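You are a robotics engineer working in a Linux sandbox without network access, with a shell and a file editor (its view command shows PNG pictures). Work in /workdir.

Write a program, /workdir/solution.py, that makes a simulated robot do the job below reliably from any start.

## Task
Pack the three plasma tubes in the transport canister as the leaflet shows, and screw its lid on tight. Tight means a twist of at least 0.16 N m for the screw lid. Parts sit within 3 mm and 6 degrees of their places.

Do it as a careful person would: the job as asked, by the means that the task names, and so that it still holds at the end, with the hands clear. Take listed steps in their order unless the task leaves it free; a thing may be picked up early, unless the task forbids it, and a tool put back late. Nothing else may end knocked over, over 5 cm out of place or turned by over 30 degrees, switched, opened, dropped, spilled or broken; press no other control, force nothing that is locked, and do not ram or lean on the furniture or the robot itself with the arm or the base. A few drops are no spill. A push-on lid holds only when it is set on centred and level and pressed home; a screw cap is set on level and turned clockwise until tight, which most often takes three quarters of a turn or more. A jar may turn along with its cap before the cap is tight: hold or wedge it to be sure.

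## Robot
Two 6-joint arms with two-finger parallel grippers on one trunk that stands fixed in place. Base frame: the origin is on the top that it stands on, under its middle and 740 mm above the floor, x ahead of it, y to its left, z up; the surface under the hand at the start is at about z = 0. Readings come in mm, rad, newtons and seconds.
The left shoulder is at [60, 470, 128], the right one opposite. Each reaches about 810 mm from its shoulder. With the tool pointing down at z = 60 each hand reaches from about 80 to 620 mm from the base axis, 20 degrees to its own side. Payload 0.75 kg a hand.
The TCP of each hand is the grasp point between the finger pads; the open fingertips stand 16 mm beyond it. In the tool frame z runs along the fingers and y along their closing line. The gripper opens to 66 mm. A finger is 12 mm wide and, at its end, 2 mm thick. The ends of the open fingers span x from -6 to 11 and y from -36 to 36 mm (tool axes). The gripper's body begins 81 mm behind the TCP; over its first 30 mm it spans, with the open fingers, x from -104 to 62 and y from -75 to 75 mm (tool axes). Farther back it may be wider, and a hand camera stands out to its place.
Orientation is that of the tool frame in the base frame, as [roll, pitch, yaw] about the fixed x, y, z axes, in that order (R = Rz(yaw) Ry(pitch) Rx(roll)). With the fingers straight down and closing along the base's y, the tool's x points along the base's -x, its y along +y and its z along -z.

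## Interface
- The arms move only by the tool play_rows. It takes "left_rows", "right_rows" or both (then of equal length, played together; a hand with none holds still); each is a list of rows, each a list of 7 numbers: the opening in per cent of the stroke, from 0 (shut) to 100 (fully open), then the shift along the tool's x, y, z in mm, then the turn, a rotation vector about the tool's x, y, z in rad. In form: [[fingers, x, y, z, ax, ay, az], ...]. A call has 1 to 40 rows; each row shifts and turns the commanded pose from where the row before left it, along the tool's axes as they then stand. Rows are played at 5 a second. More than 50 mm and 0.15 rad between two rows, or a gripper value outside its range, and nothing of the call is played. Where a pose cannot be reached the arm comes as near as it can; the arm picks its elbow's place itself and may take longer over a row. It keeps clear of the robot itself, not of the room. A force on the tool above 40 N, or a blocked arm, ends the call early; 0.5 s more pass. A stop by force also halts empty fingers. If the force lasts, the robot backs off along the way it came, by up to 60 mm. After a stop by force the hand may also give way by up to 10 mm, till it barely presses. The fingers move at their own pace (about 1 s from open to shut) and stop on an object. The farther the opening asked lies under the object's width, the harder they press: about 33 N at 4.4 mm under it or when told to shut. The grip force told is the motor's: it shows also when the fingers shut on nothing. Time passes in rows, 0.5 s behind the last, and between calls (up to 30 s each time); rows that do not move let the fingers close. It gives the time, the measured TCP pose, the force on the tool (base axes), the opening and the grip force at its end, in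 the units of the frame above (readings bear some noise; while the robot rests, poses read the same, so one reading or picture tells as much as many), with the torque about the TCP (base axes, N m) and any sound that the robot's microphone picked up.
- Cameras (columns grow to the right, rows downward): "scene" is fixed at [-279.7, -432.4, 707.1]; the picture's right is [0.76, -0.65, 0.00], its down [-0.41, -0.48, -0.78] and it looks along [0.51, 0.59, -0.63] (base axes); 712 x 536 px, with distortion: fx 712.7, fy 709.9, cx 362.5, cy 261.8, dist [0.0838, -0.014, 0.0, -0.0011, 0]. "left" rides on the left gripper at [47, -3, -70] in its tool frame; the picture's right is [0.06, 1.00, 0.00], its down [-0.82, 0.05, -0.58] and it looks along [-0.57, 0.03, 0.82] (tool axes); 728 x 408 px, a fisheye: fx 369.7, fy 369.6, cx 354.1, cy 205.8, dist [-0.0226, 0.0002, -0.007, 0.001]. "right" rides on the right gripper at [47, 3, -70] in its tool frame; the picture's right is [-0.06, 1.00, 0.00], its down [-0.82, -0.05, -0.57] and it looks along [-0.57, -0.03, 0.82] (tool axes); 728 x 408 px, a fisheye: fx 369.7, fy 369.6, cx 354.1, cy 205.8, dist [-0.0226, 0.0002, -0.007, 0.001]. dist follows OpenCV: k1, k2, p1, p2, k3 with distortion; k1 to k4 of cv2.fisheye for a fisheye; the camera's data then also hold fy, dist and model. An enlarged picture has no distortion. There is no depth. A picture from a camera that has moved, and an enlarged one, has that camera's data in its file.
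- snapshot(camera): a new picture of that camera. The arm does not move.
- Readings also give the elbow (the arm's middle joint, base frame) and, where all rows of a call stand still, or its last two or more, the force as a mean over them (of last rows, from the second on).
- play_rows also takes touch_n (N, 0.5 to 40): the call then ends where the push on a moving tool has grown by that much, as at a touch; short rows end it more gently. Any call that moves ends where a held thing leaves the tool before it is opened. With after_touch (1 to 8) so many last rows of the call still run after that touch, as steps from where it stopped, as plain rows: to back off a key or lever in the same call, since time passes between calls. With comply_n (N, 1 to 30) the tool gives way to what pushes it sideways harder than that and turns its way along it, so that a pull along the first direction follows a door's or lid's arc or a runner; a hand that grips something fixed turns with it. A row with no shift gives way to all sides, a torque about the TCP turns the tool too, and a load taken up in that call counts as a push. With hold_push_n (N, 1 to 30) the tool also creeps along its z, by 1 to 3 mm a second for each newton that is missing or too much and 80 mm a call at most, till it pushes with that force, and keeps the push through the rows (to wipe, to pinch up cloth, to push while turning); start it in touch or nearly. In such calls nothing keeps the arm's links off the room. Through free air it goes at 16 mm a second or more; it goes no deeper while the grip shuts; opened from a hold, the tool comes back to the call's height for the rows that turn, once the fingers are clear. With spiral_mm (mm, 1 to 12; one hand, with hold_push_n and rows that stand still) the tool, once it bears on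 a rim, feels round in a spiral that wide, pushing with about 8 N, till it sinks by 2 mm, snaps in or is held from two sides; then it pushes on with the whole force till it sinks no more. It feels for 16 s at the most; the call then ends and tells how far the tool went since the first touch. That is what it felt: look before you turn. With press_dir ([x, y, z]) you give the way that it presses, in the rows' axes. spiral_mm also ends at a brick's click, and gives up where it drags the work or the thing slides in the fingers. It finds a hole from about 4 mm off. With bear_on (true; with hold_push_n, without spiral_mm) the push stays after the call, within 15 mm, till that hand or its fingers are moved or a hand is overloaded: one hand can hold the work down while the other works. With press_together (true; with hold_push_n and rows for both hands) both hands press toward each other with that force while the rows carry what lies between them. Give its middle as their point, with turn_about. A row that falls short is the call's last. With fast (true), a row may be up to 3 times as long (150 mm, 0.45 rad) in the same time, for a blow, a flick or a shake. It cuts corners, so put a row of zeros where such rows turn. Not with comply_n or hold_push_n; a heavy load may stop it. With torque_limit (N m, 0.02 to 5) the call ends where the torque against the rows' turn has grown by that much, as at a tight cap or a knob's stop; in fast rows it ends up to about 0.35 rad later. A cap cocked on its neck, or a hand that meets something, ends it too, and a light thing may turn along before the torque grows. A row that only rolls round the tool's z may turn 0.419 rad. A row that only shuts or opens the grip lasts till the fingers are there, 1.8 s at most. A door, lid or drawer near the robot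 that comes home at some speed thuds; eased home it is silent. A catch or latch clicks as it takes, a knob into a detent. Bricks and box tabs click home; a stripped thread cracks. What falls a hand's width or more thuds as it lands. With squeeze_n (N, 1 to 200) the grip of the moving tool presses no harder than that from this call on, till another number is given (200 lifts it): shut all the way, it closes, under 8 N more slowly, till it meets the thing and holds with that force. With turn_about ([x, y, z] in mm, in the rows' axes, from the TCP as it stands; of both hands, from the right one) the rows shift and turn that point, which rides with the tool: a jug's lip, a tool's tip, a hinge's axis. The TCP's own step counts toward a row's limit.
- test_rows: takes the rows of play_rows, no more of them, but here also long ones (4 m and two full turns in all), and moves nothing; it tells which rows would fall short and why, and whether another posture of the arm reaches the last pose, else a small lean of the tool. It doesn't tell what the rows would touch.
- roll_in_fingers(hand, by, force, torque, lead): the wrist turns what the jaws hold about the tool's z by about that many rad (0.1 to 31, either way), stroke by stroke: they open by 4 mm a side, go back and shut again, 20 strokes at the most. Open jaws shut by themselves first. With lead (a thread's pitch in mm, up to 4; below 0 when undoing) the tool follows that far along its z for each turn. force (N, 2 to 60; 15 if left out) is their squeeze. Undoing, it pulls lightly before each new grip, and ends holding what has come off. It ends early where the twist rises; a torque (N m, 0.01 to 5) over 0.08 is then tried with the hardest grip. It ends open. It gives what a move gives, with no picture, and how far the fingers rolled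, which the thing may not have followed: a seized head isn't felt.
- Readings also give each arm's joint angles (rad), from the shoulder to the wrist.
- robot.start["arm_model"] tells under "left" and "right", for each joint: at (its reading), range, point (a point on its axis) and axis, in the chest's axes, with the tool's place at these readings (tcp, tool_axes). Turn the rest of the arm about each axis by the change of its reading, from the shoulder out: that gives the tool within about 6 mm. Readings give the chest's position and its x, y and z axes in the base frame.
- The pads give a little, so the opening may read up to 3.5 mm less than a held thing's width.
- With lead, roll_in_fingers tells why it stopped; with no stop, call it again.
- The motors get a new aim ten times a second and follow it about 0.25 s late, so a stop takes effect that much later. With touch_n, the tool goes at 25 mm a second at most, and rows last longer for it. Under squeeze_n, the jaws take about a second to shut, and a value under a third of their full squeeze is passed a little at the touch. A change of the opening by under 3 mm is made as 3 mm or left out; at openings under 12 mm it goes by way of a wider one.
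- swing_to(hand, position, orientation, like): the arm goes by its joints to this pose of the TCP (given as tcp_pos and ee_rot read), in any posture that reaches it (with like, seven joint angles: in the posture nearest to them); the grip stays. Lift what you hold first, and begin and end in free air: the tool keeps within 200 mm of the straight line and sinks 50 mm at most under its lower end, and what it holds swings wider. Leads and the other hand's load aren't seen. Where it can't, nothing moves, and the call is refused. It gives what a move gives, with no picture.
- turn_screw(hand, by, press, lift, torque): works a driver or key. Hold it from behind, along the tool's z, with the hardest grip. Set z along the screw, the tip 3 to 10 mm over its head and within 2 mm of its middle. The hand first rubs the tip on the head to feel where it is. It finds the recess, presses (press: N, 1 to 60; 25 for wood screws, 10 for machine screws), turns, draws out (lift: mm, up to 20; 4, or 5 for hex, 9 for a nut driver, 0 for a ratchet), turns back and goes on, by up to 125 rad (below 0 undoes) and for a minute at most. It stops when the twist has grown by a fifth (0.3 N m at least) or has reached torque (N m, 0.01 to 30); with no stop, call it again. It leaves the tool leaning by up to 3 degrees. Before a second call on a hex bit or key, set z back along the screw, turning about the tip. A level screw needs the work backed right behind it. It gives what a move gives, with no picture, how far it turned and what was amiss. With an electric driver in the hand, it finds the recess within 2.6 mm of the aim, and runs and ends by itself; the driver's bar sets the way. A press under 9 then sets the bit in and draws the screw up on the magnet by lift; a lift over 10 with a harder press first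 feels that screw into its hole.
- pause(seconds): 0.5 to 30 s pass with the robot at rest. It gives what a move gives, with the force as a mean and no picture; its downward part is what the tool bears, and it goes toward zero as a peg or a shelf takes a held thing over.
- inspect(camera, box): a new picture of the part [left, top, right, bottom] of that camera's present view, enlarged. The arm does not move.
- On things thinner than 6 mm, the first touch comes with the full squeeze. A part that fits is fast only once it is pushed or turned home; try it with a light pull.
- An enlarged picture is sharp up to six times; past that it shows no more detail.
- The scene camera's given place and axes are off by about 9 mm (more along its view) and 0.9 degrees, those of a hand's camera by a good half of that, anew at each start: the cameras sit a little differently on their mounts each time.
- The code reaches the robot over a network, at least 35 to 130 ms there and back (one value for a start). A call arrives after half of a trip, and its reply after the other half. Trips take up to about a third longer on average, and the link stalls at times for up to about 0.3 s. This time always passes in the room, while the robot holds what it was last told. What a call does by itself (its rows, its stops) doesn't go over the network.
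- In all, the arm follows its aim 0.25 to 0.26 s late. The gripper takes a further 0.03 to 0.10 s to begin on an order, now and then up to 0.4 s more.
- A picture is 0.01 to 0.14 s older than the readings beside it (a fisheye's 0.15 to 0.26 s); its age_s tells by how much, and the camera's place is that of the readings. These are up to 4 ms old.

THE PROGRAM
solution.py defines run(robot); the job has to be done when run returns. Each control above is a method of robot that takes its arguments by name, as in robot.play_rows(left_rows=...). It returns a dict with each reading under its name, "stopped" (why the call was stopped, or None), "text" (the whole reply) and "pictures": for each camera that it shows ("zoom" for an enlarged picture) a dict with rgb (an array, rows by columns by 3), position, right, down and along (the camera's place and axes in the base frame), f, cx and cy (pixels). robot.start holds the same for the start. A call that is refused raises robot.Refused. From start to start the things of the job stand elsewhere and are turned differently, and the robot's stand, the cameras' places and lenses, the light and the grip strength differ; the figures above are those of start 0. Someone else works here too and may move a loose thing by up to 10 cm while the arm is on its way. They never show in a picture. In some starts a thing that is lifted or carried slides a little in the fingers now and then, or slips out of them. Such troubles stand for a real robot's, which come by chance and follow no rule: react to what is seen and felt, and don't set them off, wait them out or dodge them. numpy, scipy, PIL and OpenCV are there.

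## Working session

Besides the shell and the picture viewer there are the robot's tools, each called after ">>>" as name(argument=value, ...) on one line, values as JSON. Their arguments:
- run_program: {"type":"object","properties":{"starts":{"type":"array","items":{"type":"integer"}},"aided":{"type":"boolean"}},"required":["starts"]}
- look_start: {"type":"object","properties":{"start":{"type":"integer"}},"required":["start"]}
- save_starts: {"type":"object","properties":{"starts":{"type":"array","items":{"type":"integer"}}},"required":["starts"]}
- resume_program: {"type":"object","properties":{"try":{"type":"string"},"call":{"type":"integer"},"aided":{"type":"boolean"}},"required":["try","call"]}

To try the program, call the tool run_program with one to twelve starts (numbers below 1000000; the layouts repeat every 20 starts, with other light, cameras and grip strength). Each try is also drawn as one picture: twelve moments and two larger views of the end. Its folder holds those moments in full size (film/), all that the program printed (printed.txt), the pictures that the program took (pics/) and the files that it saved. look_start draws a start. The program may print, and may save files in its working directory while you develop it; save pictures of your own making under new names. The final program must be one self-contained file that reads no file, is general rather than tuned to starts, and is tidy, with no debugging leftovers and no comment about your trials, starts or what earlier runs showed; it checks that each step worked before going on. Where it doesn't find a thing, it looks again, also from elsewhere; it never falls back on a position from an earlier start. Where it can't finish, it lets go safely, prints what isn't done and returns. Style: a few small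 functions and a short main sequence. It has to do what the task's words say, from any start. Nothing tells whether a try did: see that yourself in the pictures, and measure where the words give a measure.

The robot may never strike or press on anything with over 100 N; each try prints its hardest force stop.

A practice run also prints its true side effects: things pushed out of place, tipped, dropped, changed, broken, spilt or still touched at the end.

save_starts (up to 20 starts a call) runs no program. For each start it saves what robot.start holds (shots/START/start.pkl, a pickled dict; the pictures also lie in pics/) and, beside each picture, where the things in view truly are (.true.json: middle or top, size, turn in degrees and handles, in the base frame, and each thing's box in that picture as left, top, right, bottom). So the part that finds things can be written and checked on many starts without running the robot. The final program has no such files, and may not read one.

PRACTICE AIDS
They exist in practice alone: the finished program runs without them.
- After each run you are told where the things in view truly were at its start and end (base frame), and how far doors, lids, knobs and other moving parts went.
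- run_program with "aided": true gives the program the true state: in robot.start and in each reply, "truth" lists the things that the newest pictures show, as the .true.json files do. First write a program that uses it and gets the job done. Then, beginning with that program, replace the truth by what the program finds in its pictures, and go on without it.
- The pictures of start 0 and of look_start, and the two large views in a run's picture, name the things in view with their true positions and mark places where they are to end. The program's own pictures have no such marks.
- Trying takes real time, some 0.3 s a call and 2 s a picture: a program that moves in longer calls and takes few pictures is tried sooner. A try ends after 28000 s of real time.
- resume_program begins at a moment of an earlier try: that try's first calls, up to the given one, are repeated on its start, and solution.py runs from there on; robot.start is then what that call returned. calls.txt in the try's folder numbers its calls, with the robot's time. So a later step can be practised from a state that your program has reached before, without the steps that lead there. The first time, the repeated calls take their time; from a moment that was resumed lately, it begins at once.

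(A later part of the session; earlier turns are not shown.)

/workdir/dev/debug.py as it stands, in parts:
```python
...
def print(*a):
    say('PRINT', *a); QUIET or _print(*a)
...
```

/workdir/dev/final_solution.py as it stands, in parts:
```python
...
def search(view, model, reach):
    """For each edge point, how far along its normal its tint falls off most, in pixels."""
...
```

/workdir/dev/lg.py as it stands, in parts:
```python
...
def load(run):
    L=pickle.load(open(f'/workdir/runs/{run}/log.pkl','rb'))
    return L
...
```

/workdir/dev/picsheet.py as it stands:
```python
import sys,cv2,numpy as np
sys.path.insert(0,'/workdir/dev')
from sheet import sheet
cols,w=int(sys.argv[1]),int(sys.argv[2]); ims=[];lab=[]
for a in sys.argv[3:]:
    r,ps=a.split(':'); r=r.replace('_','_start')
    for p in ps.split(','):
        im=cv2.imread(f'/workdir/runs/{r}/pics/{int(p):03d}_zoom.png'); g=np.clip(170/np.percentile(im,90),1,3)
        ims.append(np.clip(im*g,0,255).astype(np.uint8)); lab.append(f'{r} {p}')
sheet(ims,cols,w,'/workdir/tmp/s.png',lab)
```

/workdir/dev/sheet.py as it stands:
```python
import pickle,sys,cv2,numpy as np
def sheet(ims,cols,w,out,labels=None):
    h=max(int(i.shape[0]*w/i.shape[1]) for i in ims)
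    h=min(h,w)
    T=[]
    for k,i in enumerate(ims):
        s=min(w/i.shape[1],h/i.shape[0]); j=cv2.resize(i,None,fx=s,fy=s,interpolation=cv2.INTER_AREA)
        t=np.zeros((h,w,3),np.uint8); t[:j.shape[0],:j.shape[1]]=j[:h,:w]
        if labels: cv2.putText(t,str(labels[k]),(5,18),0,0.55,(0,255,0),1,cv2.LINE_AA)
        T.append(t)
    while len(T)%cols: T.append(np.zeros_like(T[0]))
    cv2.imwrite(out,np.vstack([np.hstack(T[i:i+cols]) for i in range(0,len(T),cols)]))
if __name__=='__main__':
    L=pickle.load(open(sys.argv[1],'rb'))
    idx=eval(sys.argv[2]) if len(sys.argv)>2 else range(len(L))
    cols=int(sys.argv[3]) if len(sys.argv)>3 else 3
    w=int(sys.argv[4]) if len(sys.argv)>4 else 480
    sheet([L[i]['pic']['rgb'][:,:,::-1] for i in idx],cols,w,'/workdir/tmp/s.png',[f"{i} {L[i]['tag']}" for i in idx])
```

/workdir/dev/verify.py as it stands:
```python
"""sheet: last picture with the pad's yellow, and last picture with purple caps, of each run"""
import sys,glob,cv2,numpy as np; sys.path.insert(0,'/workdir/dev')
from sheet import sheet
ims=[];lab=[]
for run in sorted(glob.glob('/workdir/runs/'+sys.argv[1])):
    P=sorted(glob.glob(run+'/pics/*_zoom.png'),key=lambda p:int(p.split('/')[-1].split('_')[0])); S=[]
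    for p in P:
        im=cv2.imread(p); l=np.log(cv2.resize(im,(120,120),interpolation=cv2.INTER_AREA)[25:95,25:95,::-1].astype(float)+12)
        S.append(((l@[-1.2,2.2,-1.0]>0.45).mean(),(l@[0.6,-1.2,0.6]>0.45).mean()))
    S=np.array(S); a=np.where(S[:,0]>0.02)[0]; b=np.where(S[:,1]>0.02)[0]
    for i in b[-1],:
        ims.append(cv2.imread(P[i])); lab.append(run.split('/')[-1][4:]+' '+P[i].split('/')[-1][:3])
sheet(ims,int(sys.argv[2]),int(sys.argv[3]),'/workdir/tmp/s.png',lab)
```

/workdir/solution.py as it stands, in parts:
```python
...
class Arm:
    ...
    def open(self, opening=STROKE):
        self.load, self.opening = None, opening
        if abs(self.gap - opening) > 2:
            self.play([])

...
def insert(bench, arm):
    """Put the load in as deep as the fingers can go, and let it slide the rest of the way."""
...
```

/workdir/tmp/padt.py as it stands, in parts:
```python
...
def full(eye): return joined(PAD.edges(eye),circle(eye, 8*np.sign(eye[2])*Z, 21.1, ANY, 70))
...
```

View /workdir/tmp/s.png

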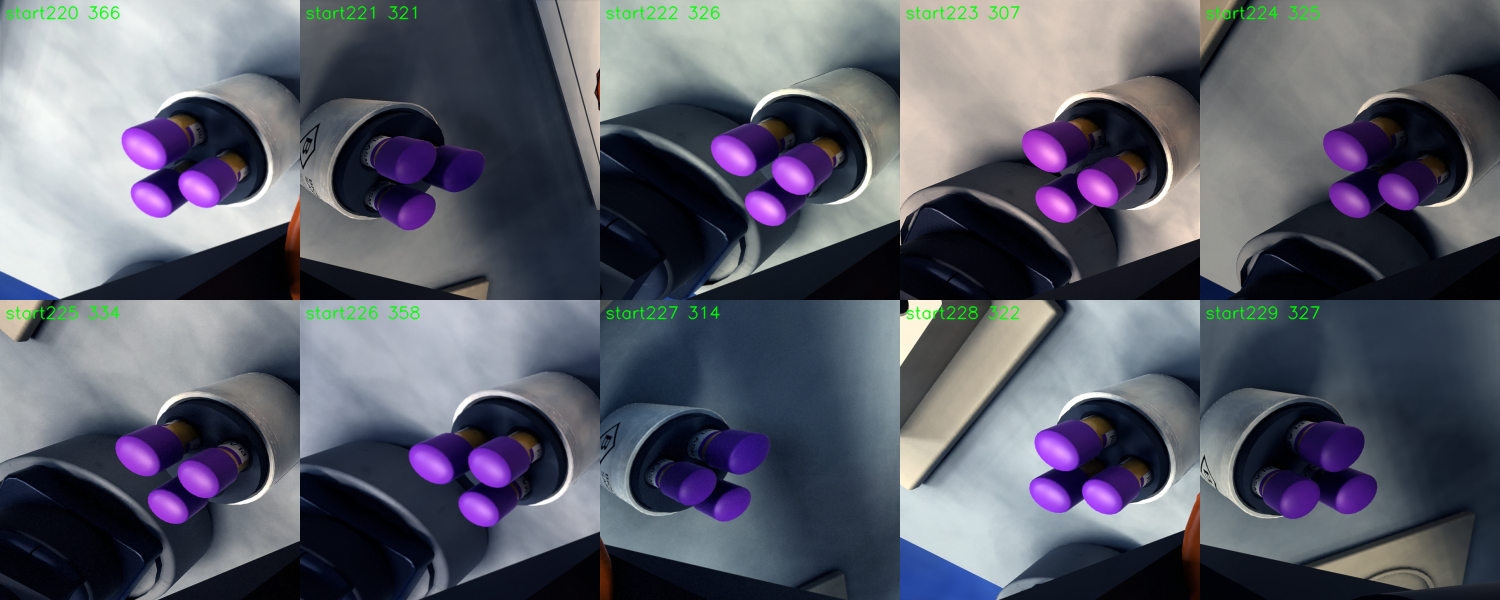

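```bash
cd /workdir; for s in 226 229; do ls runs/067_start$s/pics | grep zoom.png | tr '\n' ' ' | sed 's/_zoom.png//g' | cut -d' ' -f40-; echo; done; python3 dev/picsheet.py 5 380 067_225:196,207,208,212,225
```

```text
169 170 174 186 187 208 209 210 214 228 229 230 239 240 250 251 254 265 266 267 274 275 284 285 288 300 301 302 314 315 316 326 327 337 338 341 356 357 358 380 395 410 421 480 

141 151 152 169 171 172 175 186 187 188 195 196 205 206 209 222 223 226 227 231 232 235 236 240 242 245 256 257 258 269 270 279 280 283 292 293 294 301 302 311 312 315 325 326 327 343 356 372 385 432 
```

View /workdir/tmp/s.png

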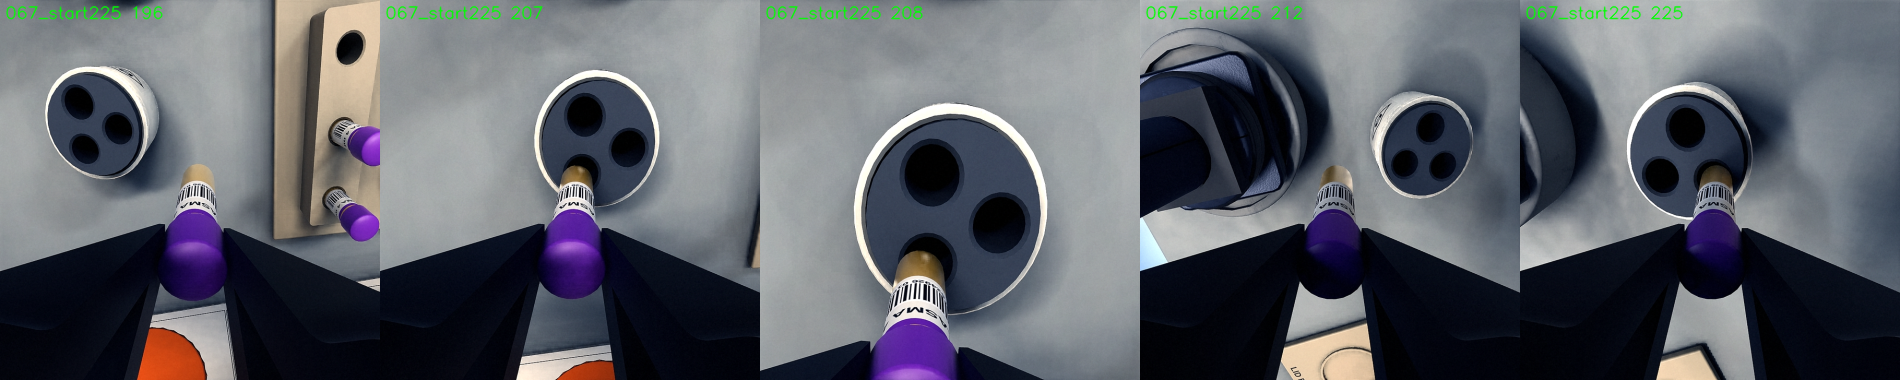

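```bash
cd /workdir; cat > tmp/t5.py <<'EOF'
import sys,json,cv2,pickle
sys.path.insert(0,'/workdir')
import solution as S, numpy as np
from numpy.linalg import inv,norm
np.set_printoptions(precision=2,suppress=True,linewidth=200)
def pic(run,n):
    p=json.load(open(f'/workdir/runs/{run}/pics/{n:03d}_zoom.json')); p['rgb']=cv2.imread(f'/workdir/runs/{run}/pics/{n:03d}_zoom.png')[:,:,::-1]; return p
print({k:v for k,v in pic('067_start225',207).items() if k!='rgb'})
for n in 196,207,212,225,265,300: print(n,pic('067_start225',n)['position'])
print()
for n in 239,274,300,314,326: print(n,pic('067_start226',n)['position'])
EOF
python3 tmp/t5.py; sed -n '165,177p' runs/067_start225/calls.txt; echo; sed -n '258,285p' runs/067_start226/calls.txt; python3 dev/picsheet.py 6 320 067_226:300,301,302,314,315,326 067_229:206,209,222,240,242,245
```

```text
{'position': [80.5, -32.4, 223.8], 'right': [0.1956, 0.98, -0.0383], 'down': [0.8062, -0.1384, 0.5752], 'along': [0.5583, -0.1434, -0.8172], 'f': 636.2, 'cx': 389.9, 'cy': 576.2, 'age_s': 0.193}
196 [93.0, 25.8, 270.1]
207 [80.5, -32.4, 223.8]
212 [75.1, 19.5, 270.2]
225 [133.1, 1.2, 218.8]
265 [160.7, -19.5, 217.0]
300 [146.8, -22.9, 218.6]

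239 [101.5, -61.1, 217.6]
274 [166.2, -17.0, 212.8]
300 [128.8, 29.3, 282.8]
314 [130.3, 23.8, 285.6]
326 [88.6, -24.2, 221.5]
165 389.3 s play_rows
166 391.1 s play_rows
167 392.7 s play_rows
168 394.2 s play_rows
169 395.8 s play_rows
170 397.6 s play_rows
171 399.4 s play_rows
172 399.5 s inspect
173 401.1 s inspect
174 403.3 s play_rows
175 405.6 s play_rows
176 409.6 s play_rows
177 409.7 s inspect

258 559.2 s inspect
259 561.0 s inspect
260 561.6 s inspect
261 563.7 s play_rows
262 565.6 s play_rows
263 567.2 s play_rows
264 568.8 s play_rows
265 570.4 s play_rows
266 572.2 s play_rows
267 574.0 s play_rows
268 575.9 s play_rows
269 578.1 s play_rows
270 582.5 s play_rows
271 582.6 s inspect
272 584.2 s inspect
273 584.7 s inspect
274 586.9 s play_rows
275 588.7 s play_rows
276 590.3 s play_rows
277 591.9 s play_rows
278 593.6 s play_rows
279 595.2 s play_rows
280 596.8 s play_rows
281 598.4 s play_rows
282 600.5 s play_rows
283 600.6 s inspect
284 602.4 s inspect
285 604.6 s play_rows
```

View /workdir/tmp/s.png

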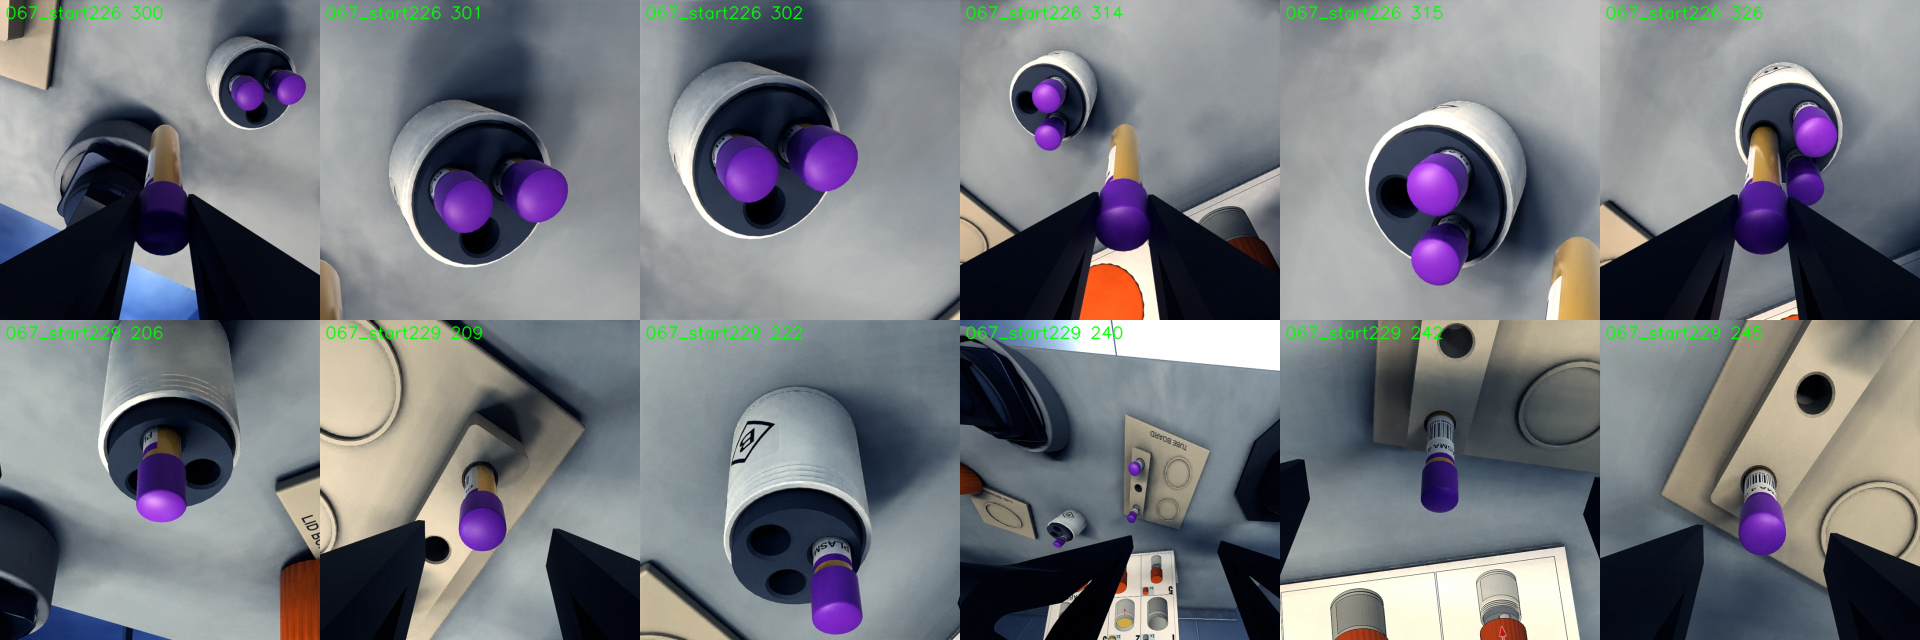

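```bash
cd /workdir; python3 - <<'EOF'
import glob,re,numpy as np
z=[];full=[]
for f in sorted(glob.glob('runs/06[45]_*/say.txt')):
    L=open(f).read().split('\n')
    for i,l in enumerate(L):
        if 'sits True' in l:
            m=re.search(r'lowered \[(.*?)\]',L[i+1]); z.append(float(m[1].split()[2]))
            m=re.search(r'lowered \[(.*?)\]',L[i+3]); full.append(float(m[1].split()[2]) if m else np.nan)
print(len(z),np.sort(z).round(1)); print(np.sort(full).round(1))
z=[]
for f in sorted(glob.glob('runs/05[5-7]_*/say.txt')+glob.glob('runs/04[5-9]_*/say.txt')):
    part=None
    for l in open(f):
        m=re.search(r'gripped (\w+) (\w+)',l)
        if m: part=m[2]
        m=re.search(r'lowered \[(.*?)\]',l)
        if m and part in('tube','pad'): z.append(float(m[1].split()[2]))
print(len(z),np.percentile(z,[0,1,5,50,90,95,99,100]).round(1))
EOF
```

```text
36 [-2.5 -2.3 -1.8 -1.7 -1.3 -1.1 -0.9 -0.9 -0.9 -0.8 -0.7 -0.7 -0.5 -0.5
 -0.5 -0.4 -0.4 -0.3 -0.1 -0.1  0.1  0.1  0.1  0.2  0.4  0.4  0.6  0.6
  0.6  0.8  1.1  1.7  1.8  1.8  1.9  2.4]
[-2.7 -2.7 -2.  -1.7 -1.7 -1.4 -1.3 -1.3 -1.2 -0.9 -0.8 -0.7 -0.7 -0.5
 -0.5 -0.4 -0.4 -0.3 -0.2 -0.1 -0.1 -0.1 -0.   0.   0.   0.1  0.1  0.2
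  0.6  0.7  0.8  0.8  0.8  1.8  3.1  4.2]
208 [-4.3 -4.1 -2.5 -0.5  0.6  1.   2.1  2.6]
```

>>> run_program(starts=[230,231,232,233,234,235,236,237,238,239])

```text
start 230: the program ran to its end; ended at 769 s after 358 calls; force stops 0; side effects: none; picture: runs/068_start230/film.png
truly, at the start (base frame, mm): transport canister middle [184.0, 5.0, 31.0], turned -82.0 degrees; absorbent pad middle [77.0, 278.0, 18.0], turned 103.0 degrees; foam insert middle [258.0, 293.0, 25.0], turned 90.0 degrees; plasma tube middle [113.0, 170.0, 51.0], turned -90.0 degrees; plasma tube middle [153.0, 170.0, 51.0], turned -90.0 degrees; plasma tube middle [193.0, 170.0, 51.0], turned -90.0 degrees; screw lid middle [173.0, -202.0, 36.0], turned 42.0 degrees; canister leaflet middle [401.0, -26.0, 133.0], turned -96.0 degrees; tube board middle [148.0, 210.0, 19.0], turned -90.0 degrees; lid board middle [98.0, -176.0, 7.0], turned -75.0 degrees
truly, at the end (base frame, mm): transport canister middle [187.0, 3.0, 31.0], turned -102.0 degrees; foam insert middle [187.0, 3.0, 45.0], turned 81.0 degrees; plasma tube middle [179.0, -6.0, 61.0], turned -128.0 degrees; screw lid middle [187.0, 3.0, 80.0], turned -161.0 degrees; tube board middle [148.0, 210.0, 19.0], turned -90.0 degrees; lid board middle [98.0, -176.0, 7.0], turned -75.0 degrees; canister leaflet middle [401.0, -26.0, 133.0], turned -96.0 degrees
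The lid has taken a twist of 0.43 N m.
The canister is packed and its lid is tight.

start 231: the program ran to its end; ended at 802 s after 366 calls; force stops 0; side effects: none; picture: runs/068_start231/film.png
truly, at the start (base frame, mm): transport canister middle [88.0, 46.0, 31.0], turned -89.0 degrees; absorbent pad middle [3.0, 279.0, 18.0], turned -17.0 degrees; foam insert middle [189.0, 349.0, 30.0], turned 161.0 degrees; plasma tube middle [50.0, 220.0, 51.0], turned -90.0 degrees; plasma tube middle [90.0, 220.0, 51.0], turned -90.0 degrees; plasma tube middle [130.0, 220.0, 51.0], turned -90.0 degrees; screw lid middle [66.0, -110.0, 41.0], turned 85.0 degrees; tube board middle [85.0, 260.0, 19.0], turned -90.0 degrees; canister leaflet middle [355.0, -45.0, 133.0], turned -84.0 degrees
truly, at the end (base frame, mm): transport canister middle [132.0, -43.0, 31.0], turned -106.0 degrees; foam insert middle [132.0, -43.0, 45.0], turned 164.0 degrees; plasma tube middle [140.0, -52.0, 61.0], turned -99.0 degrees; screw lid middle [132.0, -43.0, 80.0], turned -148.0 degrees; tube board middle [85.0, 260.0, 19.0], turned -90.0 degrees; lid board middle [33.0, -140.0, 7.0], turned -90.0 degrees; canister leaflet middle [355.0, -45.0, 133.0], turned -84.0 degrees
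the canister is not where it was; trying again
The lid has taken a twist of 0.49 N m.
The canister is packed and its lid is tight.

start 232: the program ran to its end; ended at 784 s after 369 calls; force stops 0; side effects: none; picture: runs/068_start232/film.png
truly, at the start (base frame, mm): transport canister middle [202.0, -77.0, 31.0], turned -88.0 degrees; absorbent pad middle [63.0, 179.0, 18.0], turned -175.0 degrees; foam insert middle [255.0, 224.0, 25.0], turned -41.0 degrees; plasma tube middle [110.0, 120.0, 51.0], turned -91.0 degrees; plasma tube middle [150.0, 120.0, 51.0], turned -91.0 degrees; plasma tube middle [190.0, 119.0, 51.0], turned -91.0 degrees; screw lid middle [168.0, -182.0, 42.0], turned 65.0 degrees; canister leaflet middle [447.0, -103.0, 133.0], turned -85.0 degrees; lid board middle [188.0, -212.0, 7.0], turned -99.0 degrees; tube board middle [145.0, 160.0, 19.0], turned -91.0 degrees
truly, at the end (base frame, mm): transport canister middle [190.0, -33.0, 31.0], turned -107.0 degrees; foam insert middle [191.0, -32.0, 45.0], turned -51.0 degrees; plasma tube middle [189.0, -20.0, 61.0], turned -111.0 degrees; plasma tube middle [182.0, -40.0, 61.0], turned -127.0 degrees; screw lid middle [190.0, -33.0, 80.0], turned -135.0 degrees; lid board middle [193.0, -216.0, 7.0], turned -107.0 degrees; tube board middle [145.0, 160.0, 19.0], turned -91.0 degrees; canister leaflet middle [447.0, -103.0, 133.0], turned -85.0 degrees
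The lid has taken a twist of 0.41 N m.
The canister is packed and its lid is tight.

start 233: the program ran to its end; ended at 904 s after 413 calls; force stops 0; side effects: none; picture: runs/068_start233/film.png
truly, at the start (base frame, mm): transport canister middle [170.0, 76.0, 31.0], turned -75.0 degrees; absorbent pad middle [165.0, 334.0, 17.0], turned 12.0 degrees; foam insert middle [242.0, 364.0, 30.0], turned -2.0 degrees; plasma tube middle [163.0, 212.0, 51.0], turned -79.0 degrees; plasma tube middle [202.0, 220.0, 51.0], turned -79.0 degrees; plasma tube middle [241.0, 227.0, 51.0], turned -79.0 degrees; screw lid middle [142.0, -159.0, 38.0], turned -58.0 degrees; tube board middle [190.0, 258.0, 19.0], turned -79.0 degrees; lid board middle [203.0, -122.0, 7.0], turned -70.0 degrees
truly, at the end (base frame, mm): transport canister middle [214.0, 7.0, 31.0], turned -94.0 degrees; absorbent pad middle [214.0, 7.0, 12.0], turned 57.0 degrees; foam insert middle [214.0, 7.0, 45.0], turned -77.0 degrees; plasma tube middle [223.0, -1.0, 61.0], turned -103.0 degrees; plasma tube middle [218.0, 19.0, 61.0], turned -99.0 degrees; plasma tube middle [203.0, 4.0, 61.0], turned -109.0 degrees; screw lid middle [214.0, 7.0, 80.0], turned 75.0 degrees; tube board middle [190.0, 258.0, 19.0], turned -79.0 degrees; lid board middle [203.0, -122.0, 7.0], turned -70.0 degrees
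the canister is not where it was; trying again
The lid has taken a twist of 0.40 N m.
The canister is packed and its lid is tight.

start 234: the program ran to its end; ended at 978 s after 454 calls; force stops 0; side effects: none; picture: runs/068_start234/film.png
truly, at the start (base frame, mm): transport canister middle [146.0, 59.0, 31.0], turned -87.0 degrees; absorbent pad middle [33.0, 186.0, 17.0], turned 175.0 degrees; foam insert middle [168.0, 372.0, 25.0], turned -3.0 degrees; plasma tube middle [87.0, 193.0, 51.0], turned -84.0 degrees; plasma tube middle [127.0, 197.0, 51.0], turned -84.0 degrees; plasma tube middle [167.0, 201.0, 51.0], turned -84.0 degrees; screw lid middle [54.0, -89.0, 37.0], turned -166.0 degrees; tube board middle [118.0, 236.0, 19.0], turned -84.0 degrees
truly, at the end (base frame, mm): transport canister middle [150.0, 32.0, 31.0], turned -109.0 degrees; absorbent pad middle [149.0, 31.0, 12.0], turned -149.0 degrees; foam insert middle [149.0, 32.0, 45.0], turned -130.0 degrees; plasma tube middle [147.0, 20.0, 61.0], turned -89.0 degrees; plasma tube middle [161.0, 36.0, 61.0], turned -103.0 degrees; plasma tube middle [140.0, 40.0, 61.0], turned -120.0 degrees; screw lid middle [150.0, 32.0, 80.0], turned 44.0 degrees; tube board middle [118.0, 236.0, 19.0], turned -84.0 degrees; lid board middle [62.0, -157.0, 7.0], turned -125.0 degrees
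the left arm was stopped; trying again
the foam insert is not in the canister; trying again
The lid has taken a twist of 0.59 N m.
The canister is packed and its lid is tight.

start 235: the program ran to its end; ended at 879 s after 396 calls; force stops 0; side effects: none; picture: runs/068_start235/film.png
truly, at the start (base frame, mm): transport canister middle [143.0, -27.0, 31.0], turned -81.0 degrees; absorbent pad middle [67.0, 139.0, 15.0], turned 108.0 degrees; foam insert middle [229.0, 290.0, 32.0], turned 111.0 degrees; plasma tube middle [128.0, 165.0, 51.0], turned -92.0 degrees; plasma tube middle [168.0, 164.0, 51.0], turned -92.0 degrees; plasma tube middle [207.0, 162.0, 51.0], turned -92.0 degrees; screw lid middle [247.0, -176.0, 30.0], turned 94.0 degrees; canister leaflet middle [438.0, -18.0, 133.0], turned -80.0 degrees; lid board middle [151.0, -171.0, 7.0], turned -88.0 degrees; tube board middle [164.0, 204.0, 19.0], turned -92.0 degrees
truly, at the end (base frame, mm): transport canister middle [149.0, -30.0, 31.0], turned -102.0 degrees; foam insert middle [149.0, -29.0, 45.0], turned 54.0 degrees; plasma tube middle [138.0, -35.0, 61.0], turned -128.0 degrees; screw lid middle [149.0, -30.0, 80.0], turned 172.0 degrees; tube board middle [164.0, 204.0, 19.0], turned -92.0 degrees; lid board middle [151.0, -171.0, 7.0], turned -88.0 degrees
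The lid has taken a twist of 0.48 N m.
The canister is packed and its lid is tight.

start 236: the program ran to its end; ended at 748 s after 358 calls; force stops 0; side effects: none; picture: runs/068_start236/film.png
truly, at the start (base frame, mm): transport canister middle [140.0, 2.0, 31.0], turned -104.0 degrees; absorbent pad middle [85.0, 229.0, 18.0], turned -82.0 degrees; foam insert middle [269.0, 235.0, 25.0], turned -66.0 degrees; plasma tube middle [95.0, 160.0, 51.0], turned -82.0 degrees; plasma tube middle [135.0, 165.0, 51.0], turned -82.0 degrees; plasma tube middle [174.0, 171.0, 51.0], turned -82.0 degrees; screw lid middle [89.0, -220.0, 41.0], turned -30.0 degrees; canister leaflet middle [383.0, -36.0, 133.0], turned -96.0 degrees; lid board middle [114.0, -198.0, 7.0], turned -76.0 degrees; tube board middle [124.0, 204.0, 19.0], turned -82.0 degrees
truly, at the end (base frame, mm): transport canister middle [136.0, -2.0, 31.0], turned -124.0 degrees; foam insert middle [136.0, -2.0, 45.0], turned -172.0 degrees; plasma tube middle [134.0, 10.0, 61.0], turned -116.0 degrees; screw lid middle [136.0, -2.0, 80.0], turned 139.0 degrees; tube board middle [124.0, 204.0, 19.0], turned -82.0 degrees; lid board middle [120.0, -197.0, 7.0], turned -87.0 degrees; canister leaflet middle [383.0, -36.0, 133.0], turned -96.0 degrees
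The lid has taken a twist of 0.73 N m.
The canister is packed and its lid is tight.

start 237: the program ran to its end; ended at 832 s after 383 calls; force stops 0; side effects: none; picture: runs/068_start237/film.png
truly, at the start (base frame, mm): transport canister middle [207.0, -105.0, 31.0], turned -64.0 degrees; absorbent pad middle [120.0, 122.0, 18.0], turned -80.0 degrees; foam insert middle [212.0, 204.0, 30.0], turned -32.0 degrees; plasma tube middle [132.0, 53.0, 51.0], turned -80.0 degrees; plasma tube middle [172.0, 60.0, 51.0], turned -80.0 degrees; plasma tube middle [211.0, 67.0, 51.0], turned -80.0 degrees; screw lid middle [100.0, -273.0, 37.0], turned 74.0 degrees; canister leaflet middle [387.0, -147.0, 133.0], turned -87.0 degrees; tube board middle [160.0, 99.0, 19.0], turned -80.0 degrees; lid board middle [176.0, -276.0, 7.0], turned -104.0 degrees
truly, at the end (base frame, mm): transport canister middle [184.0, -38.0, 31.0], turned -84.0 degrees; foam insert middle [184.0, -37.0, 45.0], turned -153.0 degrees; plasma tube middle [179.0, -26.0, 61.0], turned -101.0 degrees; plasma tube middle [177.0, -47.0, 61.0], turned -114.0 degrees; screw lid middle [184.0, -38.0, 80.0], turned -153.0 degrees; lid board middle [176.0, -276.0, 7.0], turned -104.0 degrees; canister leaflet middle [387.0, -147.0, 133.0], turned -87.0 degrees; tube board middle [160.0, 99.0, 19.0], turned -80.0 degrees
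The lid has taken a twist of 0.39 N m.
The canister is packed and its lid is tight.

start 238: the program ran to its end; ended at 893 s after 405 calls; force stops 0; side effects: none; picture: runs/068_start238/film.png
truly, at the start (base frame, mm): transport canister middle [146.0, 54.0, 31.0], turned -119.0 degrees; absorbent pad middle [106.0, 338.0, 17.0], turned -115.0 degrees; foam insert middle [208.0, 324.0, 30.0], turned -13.0 degrees; plasma tube middle [63.0, 220.0, 51.0], turned -90.0 degrees; plasma tube middle [103.0, 220.0, 51.0], turned -90.0 degrees; plasma tube middle [143.0, 220.0, 51.0], turned -90.0 degrees; screw lid middle [103.0, -133.0, 41.0], turned -116.0 degrees
truly, at the end (base frame, mm): transport canister middle [140.0, 29.0, 31.0], turned -137.0 degrees; absorbent pad middle [140.0, 29.0, 12.0], turned -95.0 degrees; foam insert middle [140.0, 29.0, 45.0], turned -62.0 degrees; plasma tube middle [130.0, 24.0, 61.0], turned -105.0 degrees; plasma tube middle [150.0, 23.0, 61.0], turned -91.0 degrees; screw lid middle [140.0, 29.0, 80.0], turned 56.0 degrees; tube board middle [98.0, 260.0, 19.0], turned -90.0 degrees; lid board middle [55.0, -128.0, 7.0], turned -94.0 degrees; canister leaflet middle [384.0, -32.0, 133.0], turned -80.0 degrees
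The lid has taken a twist of 0.38 N m.
The canister is packed and its lid is tight.

start 239: the program ran to its end; ended at 791 s after 369 calls; force stops 0; side effects: none; picture: runs/068_start239/film.png
truly, at the start (base frame, mm): transport canister middle [134.0, 26.0, 31.0], turned -62.0 degrees; absorbent pad middle [7.0, 259.0, 16.0], turned 173.0 degrees; foam insert middle [200.0, 306.0, 25.0], turned 158.0 degrees; plasma tube middle [63.0, 170.0, 51.0], turned -90.0 degrees; plasma tube middle [103.0, 170.0, 51.0], turned -90.0 degrees; plasma tube middle [143.0, 170.0, 51.0], turned -90.0 degrees; screw lid middle [49.0, -191.0, 35.0], turned -135.0 degrees; canister leaflet middle [370.0, 83.0, 133.0], turned -95.0 degrees; tube board middle [98.0, 210.0, 19.0], turned -90.0 degrees
truly, at the end (base frame, mm): transport canister middle [133.0, 23.0, 31.0], turned -79.0 degrees; foam insert middle [133.0, 23.0, 45.0], turned 77.0 degrees; screw lid middle [133.0, 23.0, 80.0], turned 11.0 degrees; tube board middle [98.0, 210.0, 19.0], turned -90.0 degrees; lid board middle [127.0, -142.0, 7.0], turned -98.0 degrees; canister leaflet middle [370.0, 83.0, 133.0], turned -95.0 degrees
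The lid has taken a twist of 0.46 N m.
The canister is packed and its lid is tight.
```

```bash
cd /workdir; python3 dev/verify.py '068_*' 10 190; cp tmp/s.png tmp/s2.png; python3 - <<EOF
L=[l.split() for l in open('/workdir/runs/068_start234/calls.txt')]
print(''.join({'play_rows':'.','inspect':'[%s]'%l[0],'swing_to':'s','pause':'P'}[l[3]] for l in L if len(l)>3 and 95<int(l[0])<260))
import glob
P=sorted(int(p.split('/')[-1][:3]) for p in glob.glob('/workdir/runs/068_start234/pics/*_zoom.png'))
C=[int(l[0]) for l in L if len(l)>3 and l[3]=='inspect']
print([(c,p) for c,p in zip(C,P) if 95<c<260])
EOF
```

```text
.[97].[99].[101]....[106].......[114][115].........[125][126]...P..s.[135].......[143][144]...............[160][161][162]..[165][166][167]..[170][171][172]..[175][176][177]..[180].[182].[184].[186]..[189]..........[200][201]..................[220][221][222]..[225]........[234][235][236].........[246][247]........[256][257]..
[(97, 125), (99, 127), (101, 130), (106, 136), (114, 145), (115, 146), (125, 157), (126, 158), (135, 168), (143, 177), (144, 178), (160, 195), (161, 196), (162, 197), (165, 201), (166, 202), (167, 203), (170, 206), (171, 207), (172, 208), (175, 212), (176, 213), (177, 214), (180, 217), (182, 220), (184, 222), (186, 224), (189, 227), (200, 239), (201, 240), (220, 260), (221, 261), (222, 262), (225, 266), (234, 275), (235, 276), (236, 277), (246, 288), (247, 289), (256, 299), (257, 300)]
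```

View /workdir/tmp/s2.png

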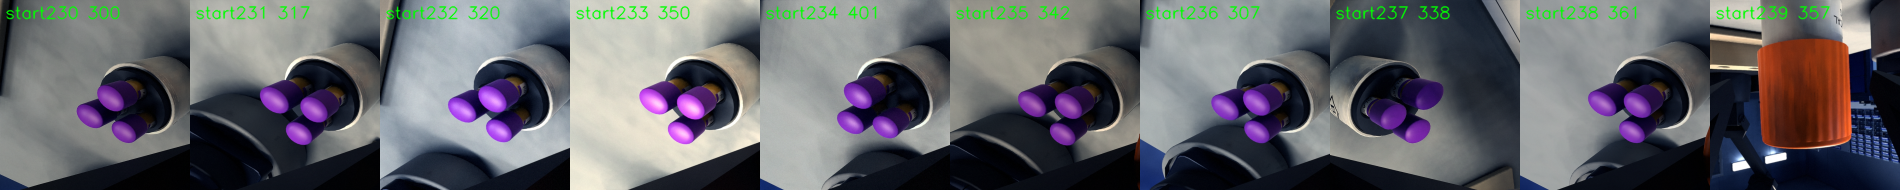

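```bash
cd /workdir; md5sum solution.py dev/final_solution.py; ls runs/068_start239/pics | tail -80; tail -30 runs/068_start239/printed.txt; cat dev/picsheet.py
```

```text
87ed07ae44ba1539a09a27d69caa1a56  solution.py
87ed07ae44ba1539a09a27d69caa1a56  dev/final_solution.py
142_zoom.json
142_zoom.png
147_zoom.json
147_zoom.png
159_zoom.json
159_zoom.png
160_zoom.json
160_zoom.png
181_zoom.json
181_zoom.png
182_zoom.json
182_zoom.png
183_zoom.json
183_zoom.png
186_zoom.json
186_zoom.png
197_zoom.json
197_zoom.png
198_zoom.json
198_zoom.png
199_zoom.json
199_zoom.png
207_zoom.json
207_zoom.png
208_zoom.json
208_zoom.png
217_zoom.json
217_zoom.png
218_zoom.json
218_zoom.png
221_zoom.json
221_zoom.png
232_zoom.json
232_zoom.png
233_zoom.json
233_zoom.png
234_zoom.json
234_zoom.png
244_zoom.json
244_zoom.png
245_zoom.json
245_zoom.png
255_zoom.json
255_zoom.png
256_zoom.json
256_zoom.png
259_zoom.json
259_zoom.png
268_zoom.json
268_zoom.png
269_zoom.json
269_zoom.png
270_zoom.json
270_zoom.png
278_zoom.json
278_zoom.png
279_zoom.json
279_zoom.png
290_zoom.json
290_zoom.png
291_zoom.json
291_zoom.png
297_zoom.json
297_zoom.png
307_zoom.json
307_zoom.png
308_zoom.json
308_zoom.png
309_zoom.json
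309_zoom.png
326_zoom.json
326_zoom.png
339_zoom.json
339_zoom.png
357_zoom.json
357_zoom.png
368_zoom.json
368_zoom.png
416_zoom.json
416_zoom.png
The lid has taken a twist of 0.46 N m.
The canister is packed and its lid is tight.
import sys,cv2,numpy as np
sys.path.insert(0,'/workdir/dev')
from sheet import sheet
cols,w=int(sys.argv[1]),int(sys.argv[2]); ims=[];lab=[]
for a in sys.argv[3:]:
    r,ps=a.split(':'); r=r.replace('_','_start')
    for p in ps.split(','):
        im=cv2.imread(f'/workdir/runs/{r}/pics/{int(p):03d}_zoom.png'); g=np.clip(170/np.percentile(im,90),1,3)
        ims.append(np.clip(im*g,0,255).astype(np.uint8)); lab.append(f'{r} {p}')
sheet(ims,cols,w,'/workdir/tmp/s.png',lab)
```

```bash
cd /workdir; python3 dev/picsheet.py 5 380 068_234:195,196,201,202,227; cat runs/068_start234/printed.txt | head -40
```

```text
the left arm was stopped; trying again
the foam insert is not in the canister; trying again
The lid has taken a twist of 0.59 N m.
The canister is packed and its lid is tight.
```

View /workdir/tmp/s.png

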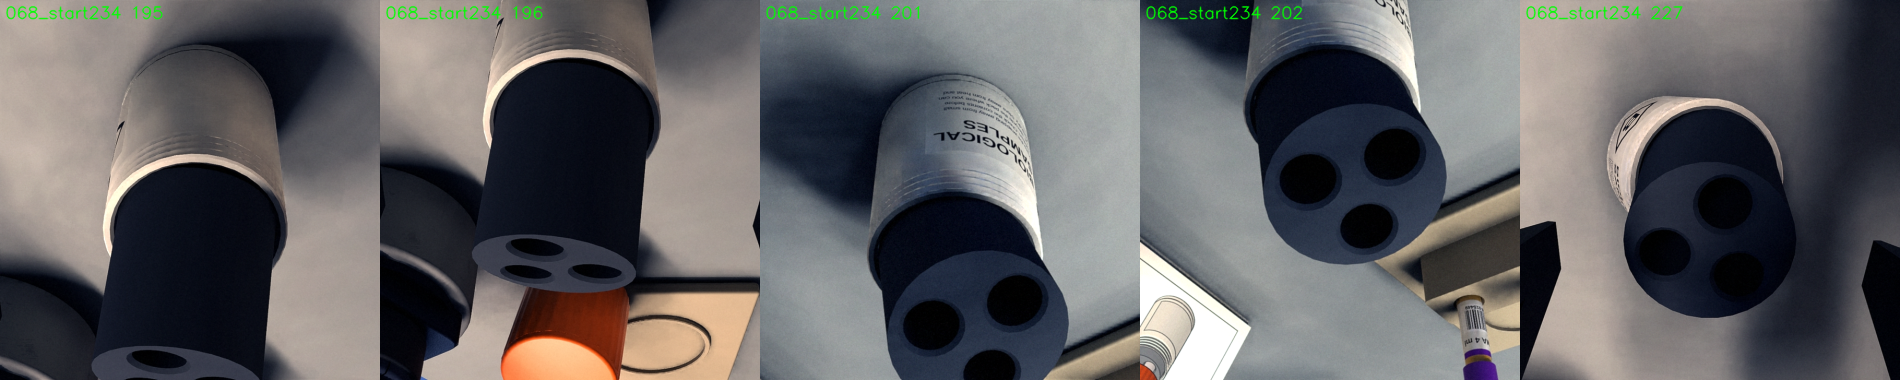

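```bash
cd /workdir; ls runs/068_start234/pics | grep png | tr '\n' ' '; python3 dev/picsheet.py 5 380 068_239:291,297,307,308,309 068_234:239,260
```

```text
000_left.png 000_right.png 000_scene.png 004_zoom.png 008_zoom.png 012_zoom.png 015_zoom.png 020_zoom.png 022_zoom.png 025_zoom.png 028_zoom.png 031_zoom.png 036_zoom.png 039_zoom.png 042_zoom.png 048_zoom.png 051_zoom.png 053_zoom.png 056_zoom.png 058_zoom.png 061_zoom.png 063_zoom.png 066_zoom.png 068_zoom.png 072_zoom.png 083_zoom.png 096_zoom.png 099_zoom.png 101_zoom.png 104_zoom.png 106_zoom.png 111_zoom.png 113_zoom.png 116_zoom.png 120_zoom.png 123_zoom.png 125_zoom.png 127_zoom.png 130_zoom.png 136_zoom.png 145_zoom.png 146_zoom.png 157_zoom.png 158_zoom.png 168_zoom.png 177_zoom.png 178_zoom.png 195_zoom.png 196_zoom.png 197_zoom.png 201_zoom.png 202_zoom.png 203_zoom.png 206_zoom.png 207_zoom.png 208_zoom.png 212_zoom.png 213_zoom.png 214_zoom.png 217_zoom.png 220_zoom.png 222_zoom.png 224_zoom.png 227_zoom.png 239_zoom.png 240_zoom.png 260_zoom.png 261_zoom.png 262_zoom.png 266_zoom.png 275_zoom.png 276_zoom.png 277_zoom.png 288_zoom.png 289_zoom.png 299_zoom.png 300_zoom.png 303_zoom.png 312_zoom.png 313_zoom.png 314_zoom.png 320_zoom.png 321_zoom.png 330_zoom.png 331_zoom.png 334_zoom.png 343_zoom.png 344_zoom.png 345_zoom.png 351_zoom.png 352_zoom.png 362_zoom.png 363_zoom.png 367_zoom.png 376_zoom.png 388_zoom.png 399_zoom.png 400_zoom.png 401_zoom.png 419_zoom.png 431_zoom.png 446_zoom.png 458_zoom.png 505_zoom.png 
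```

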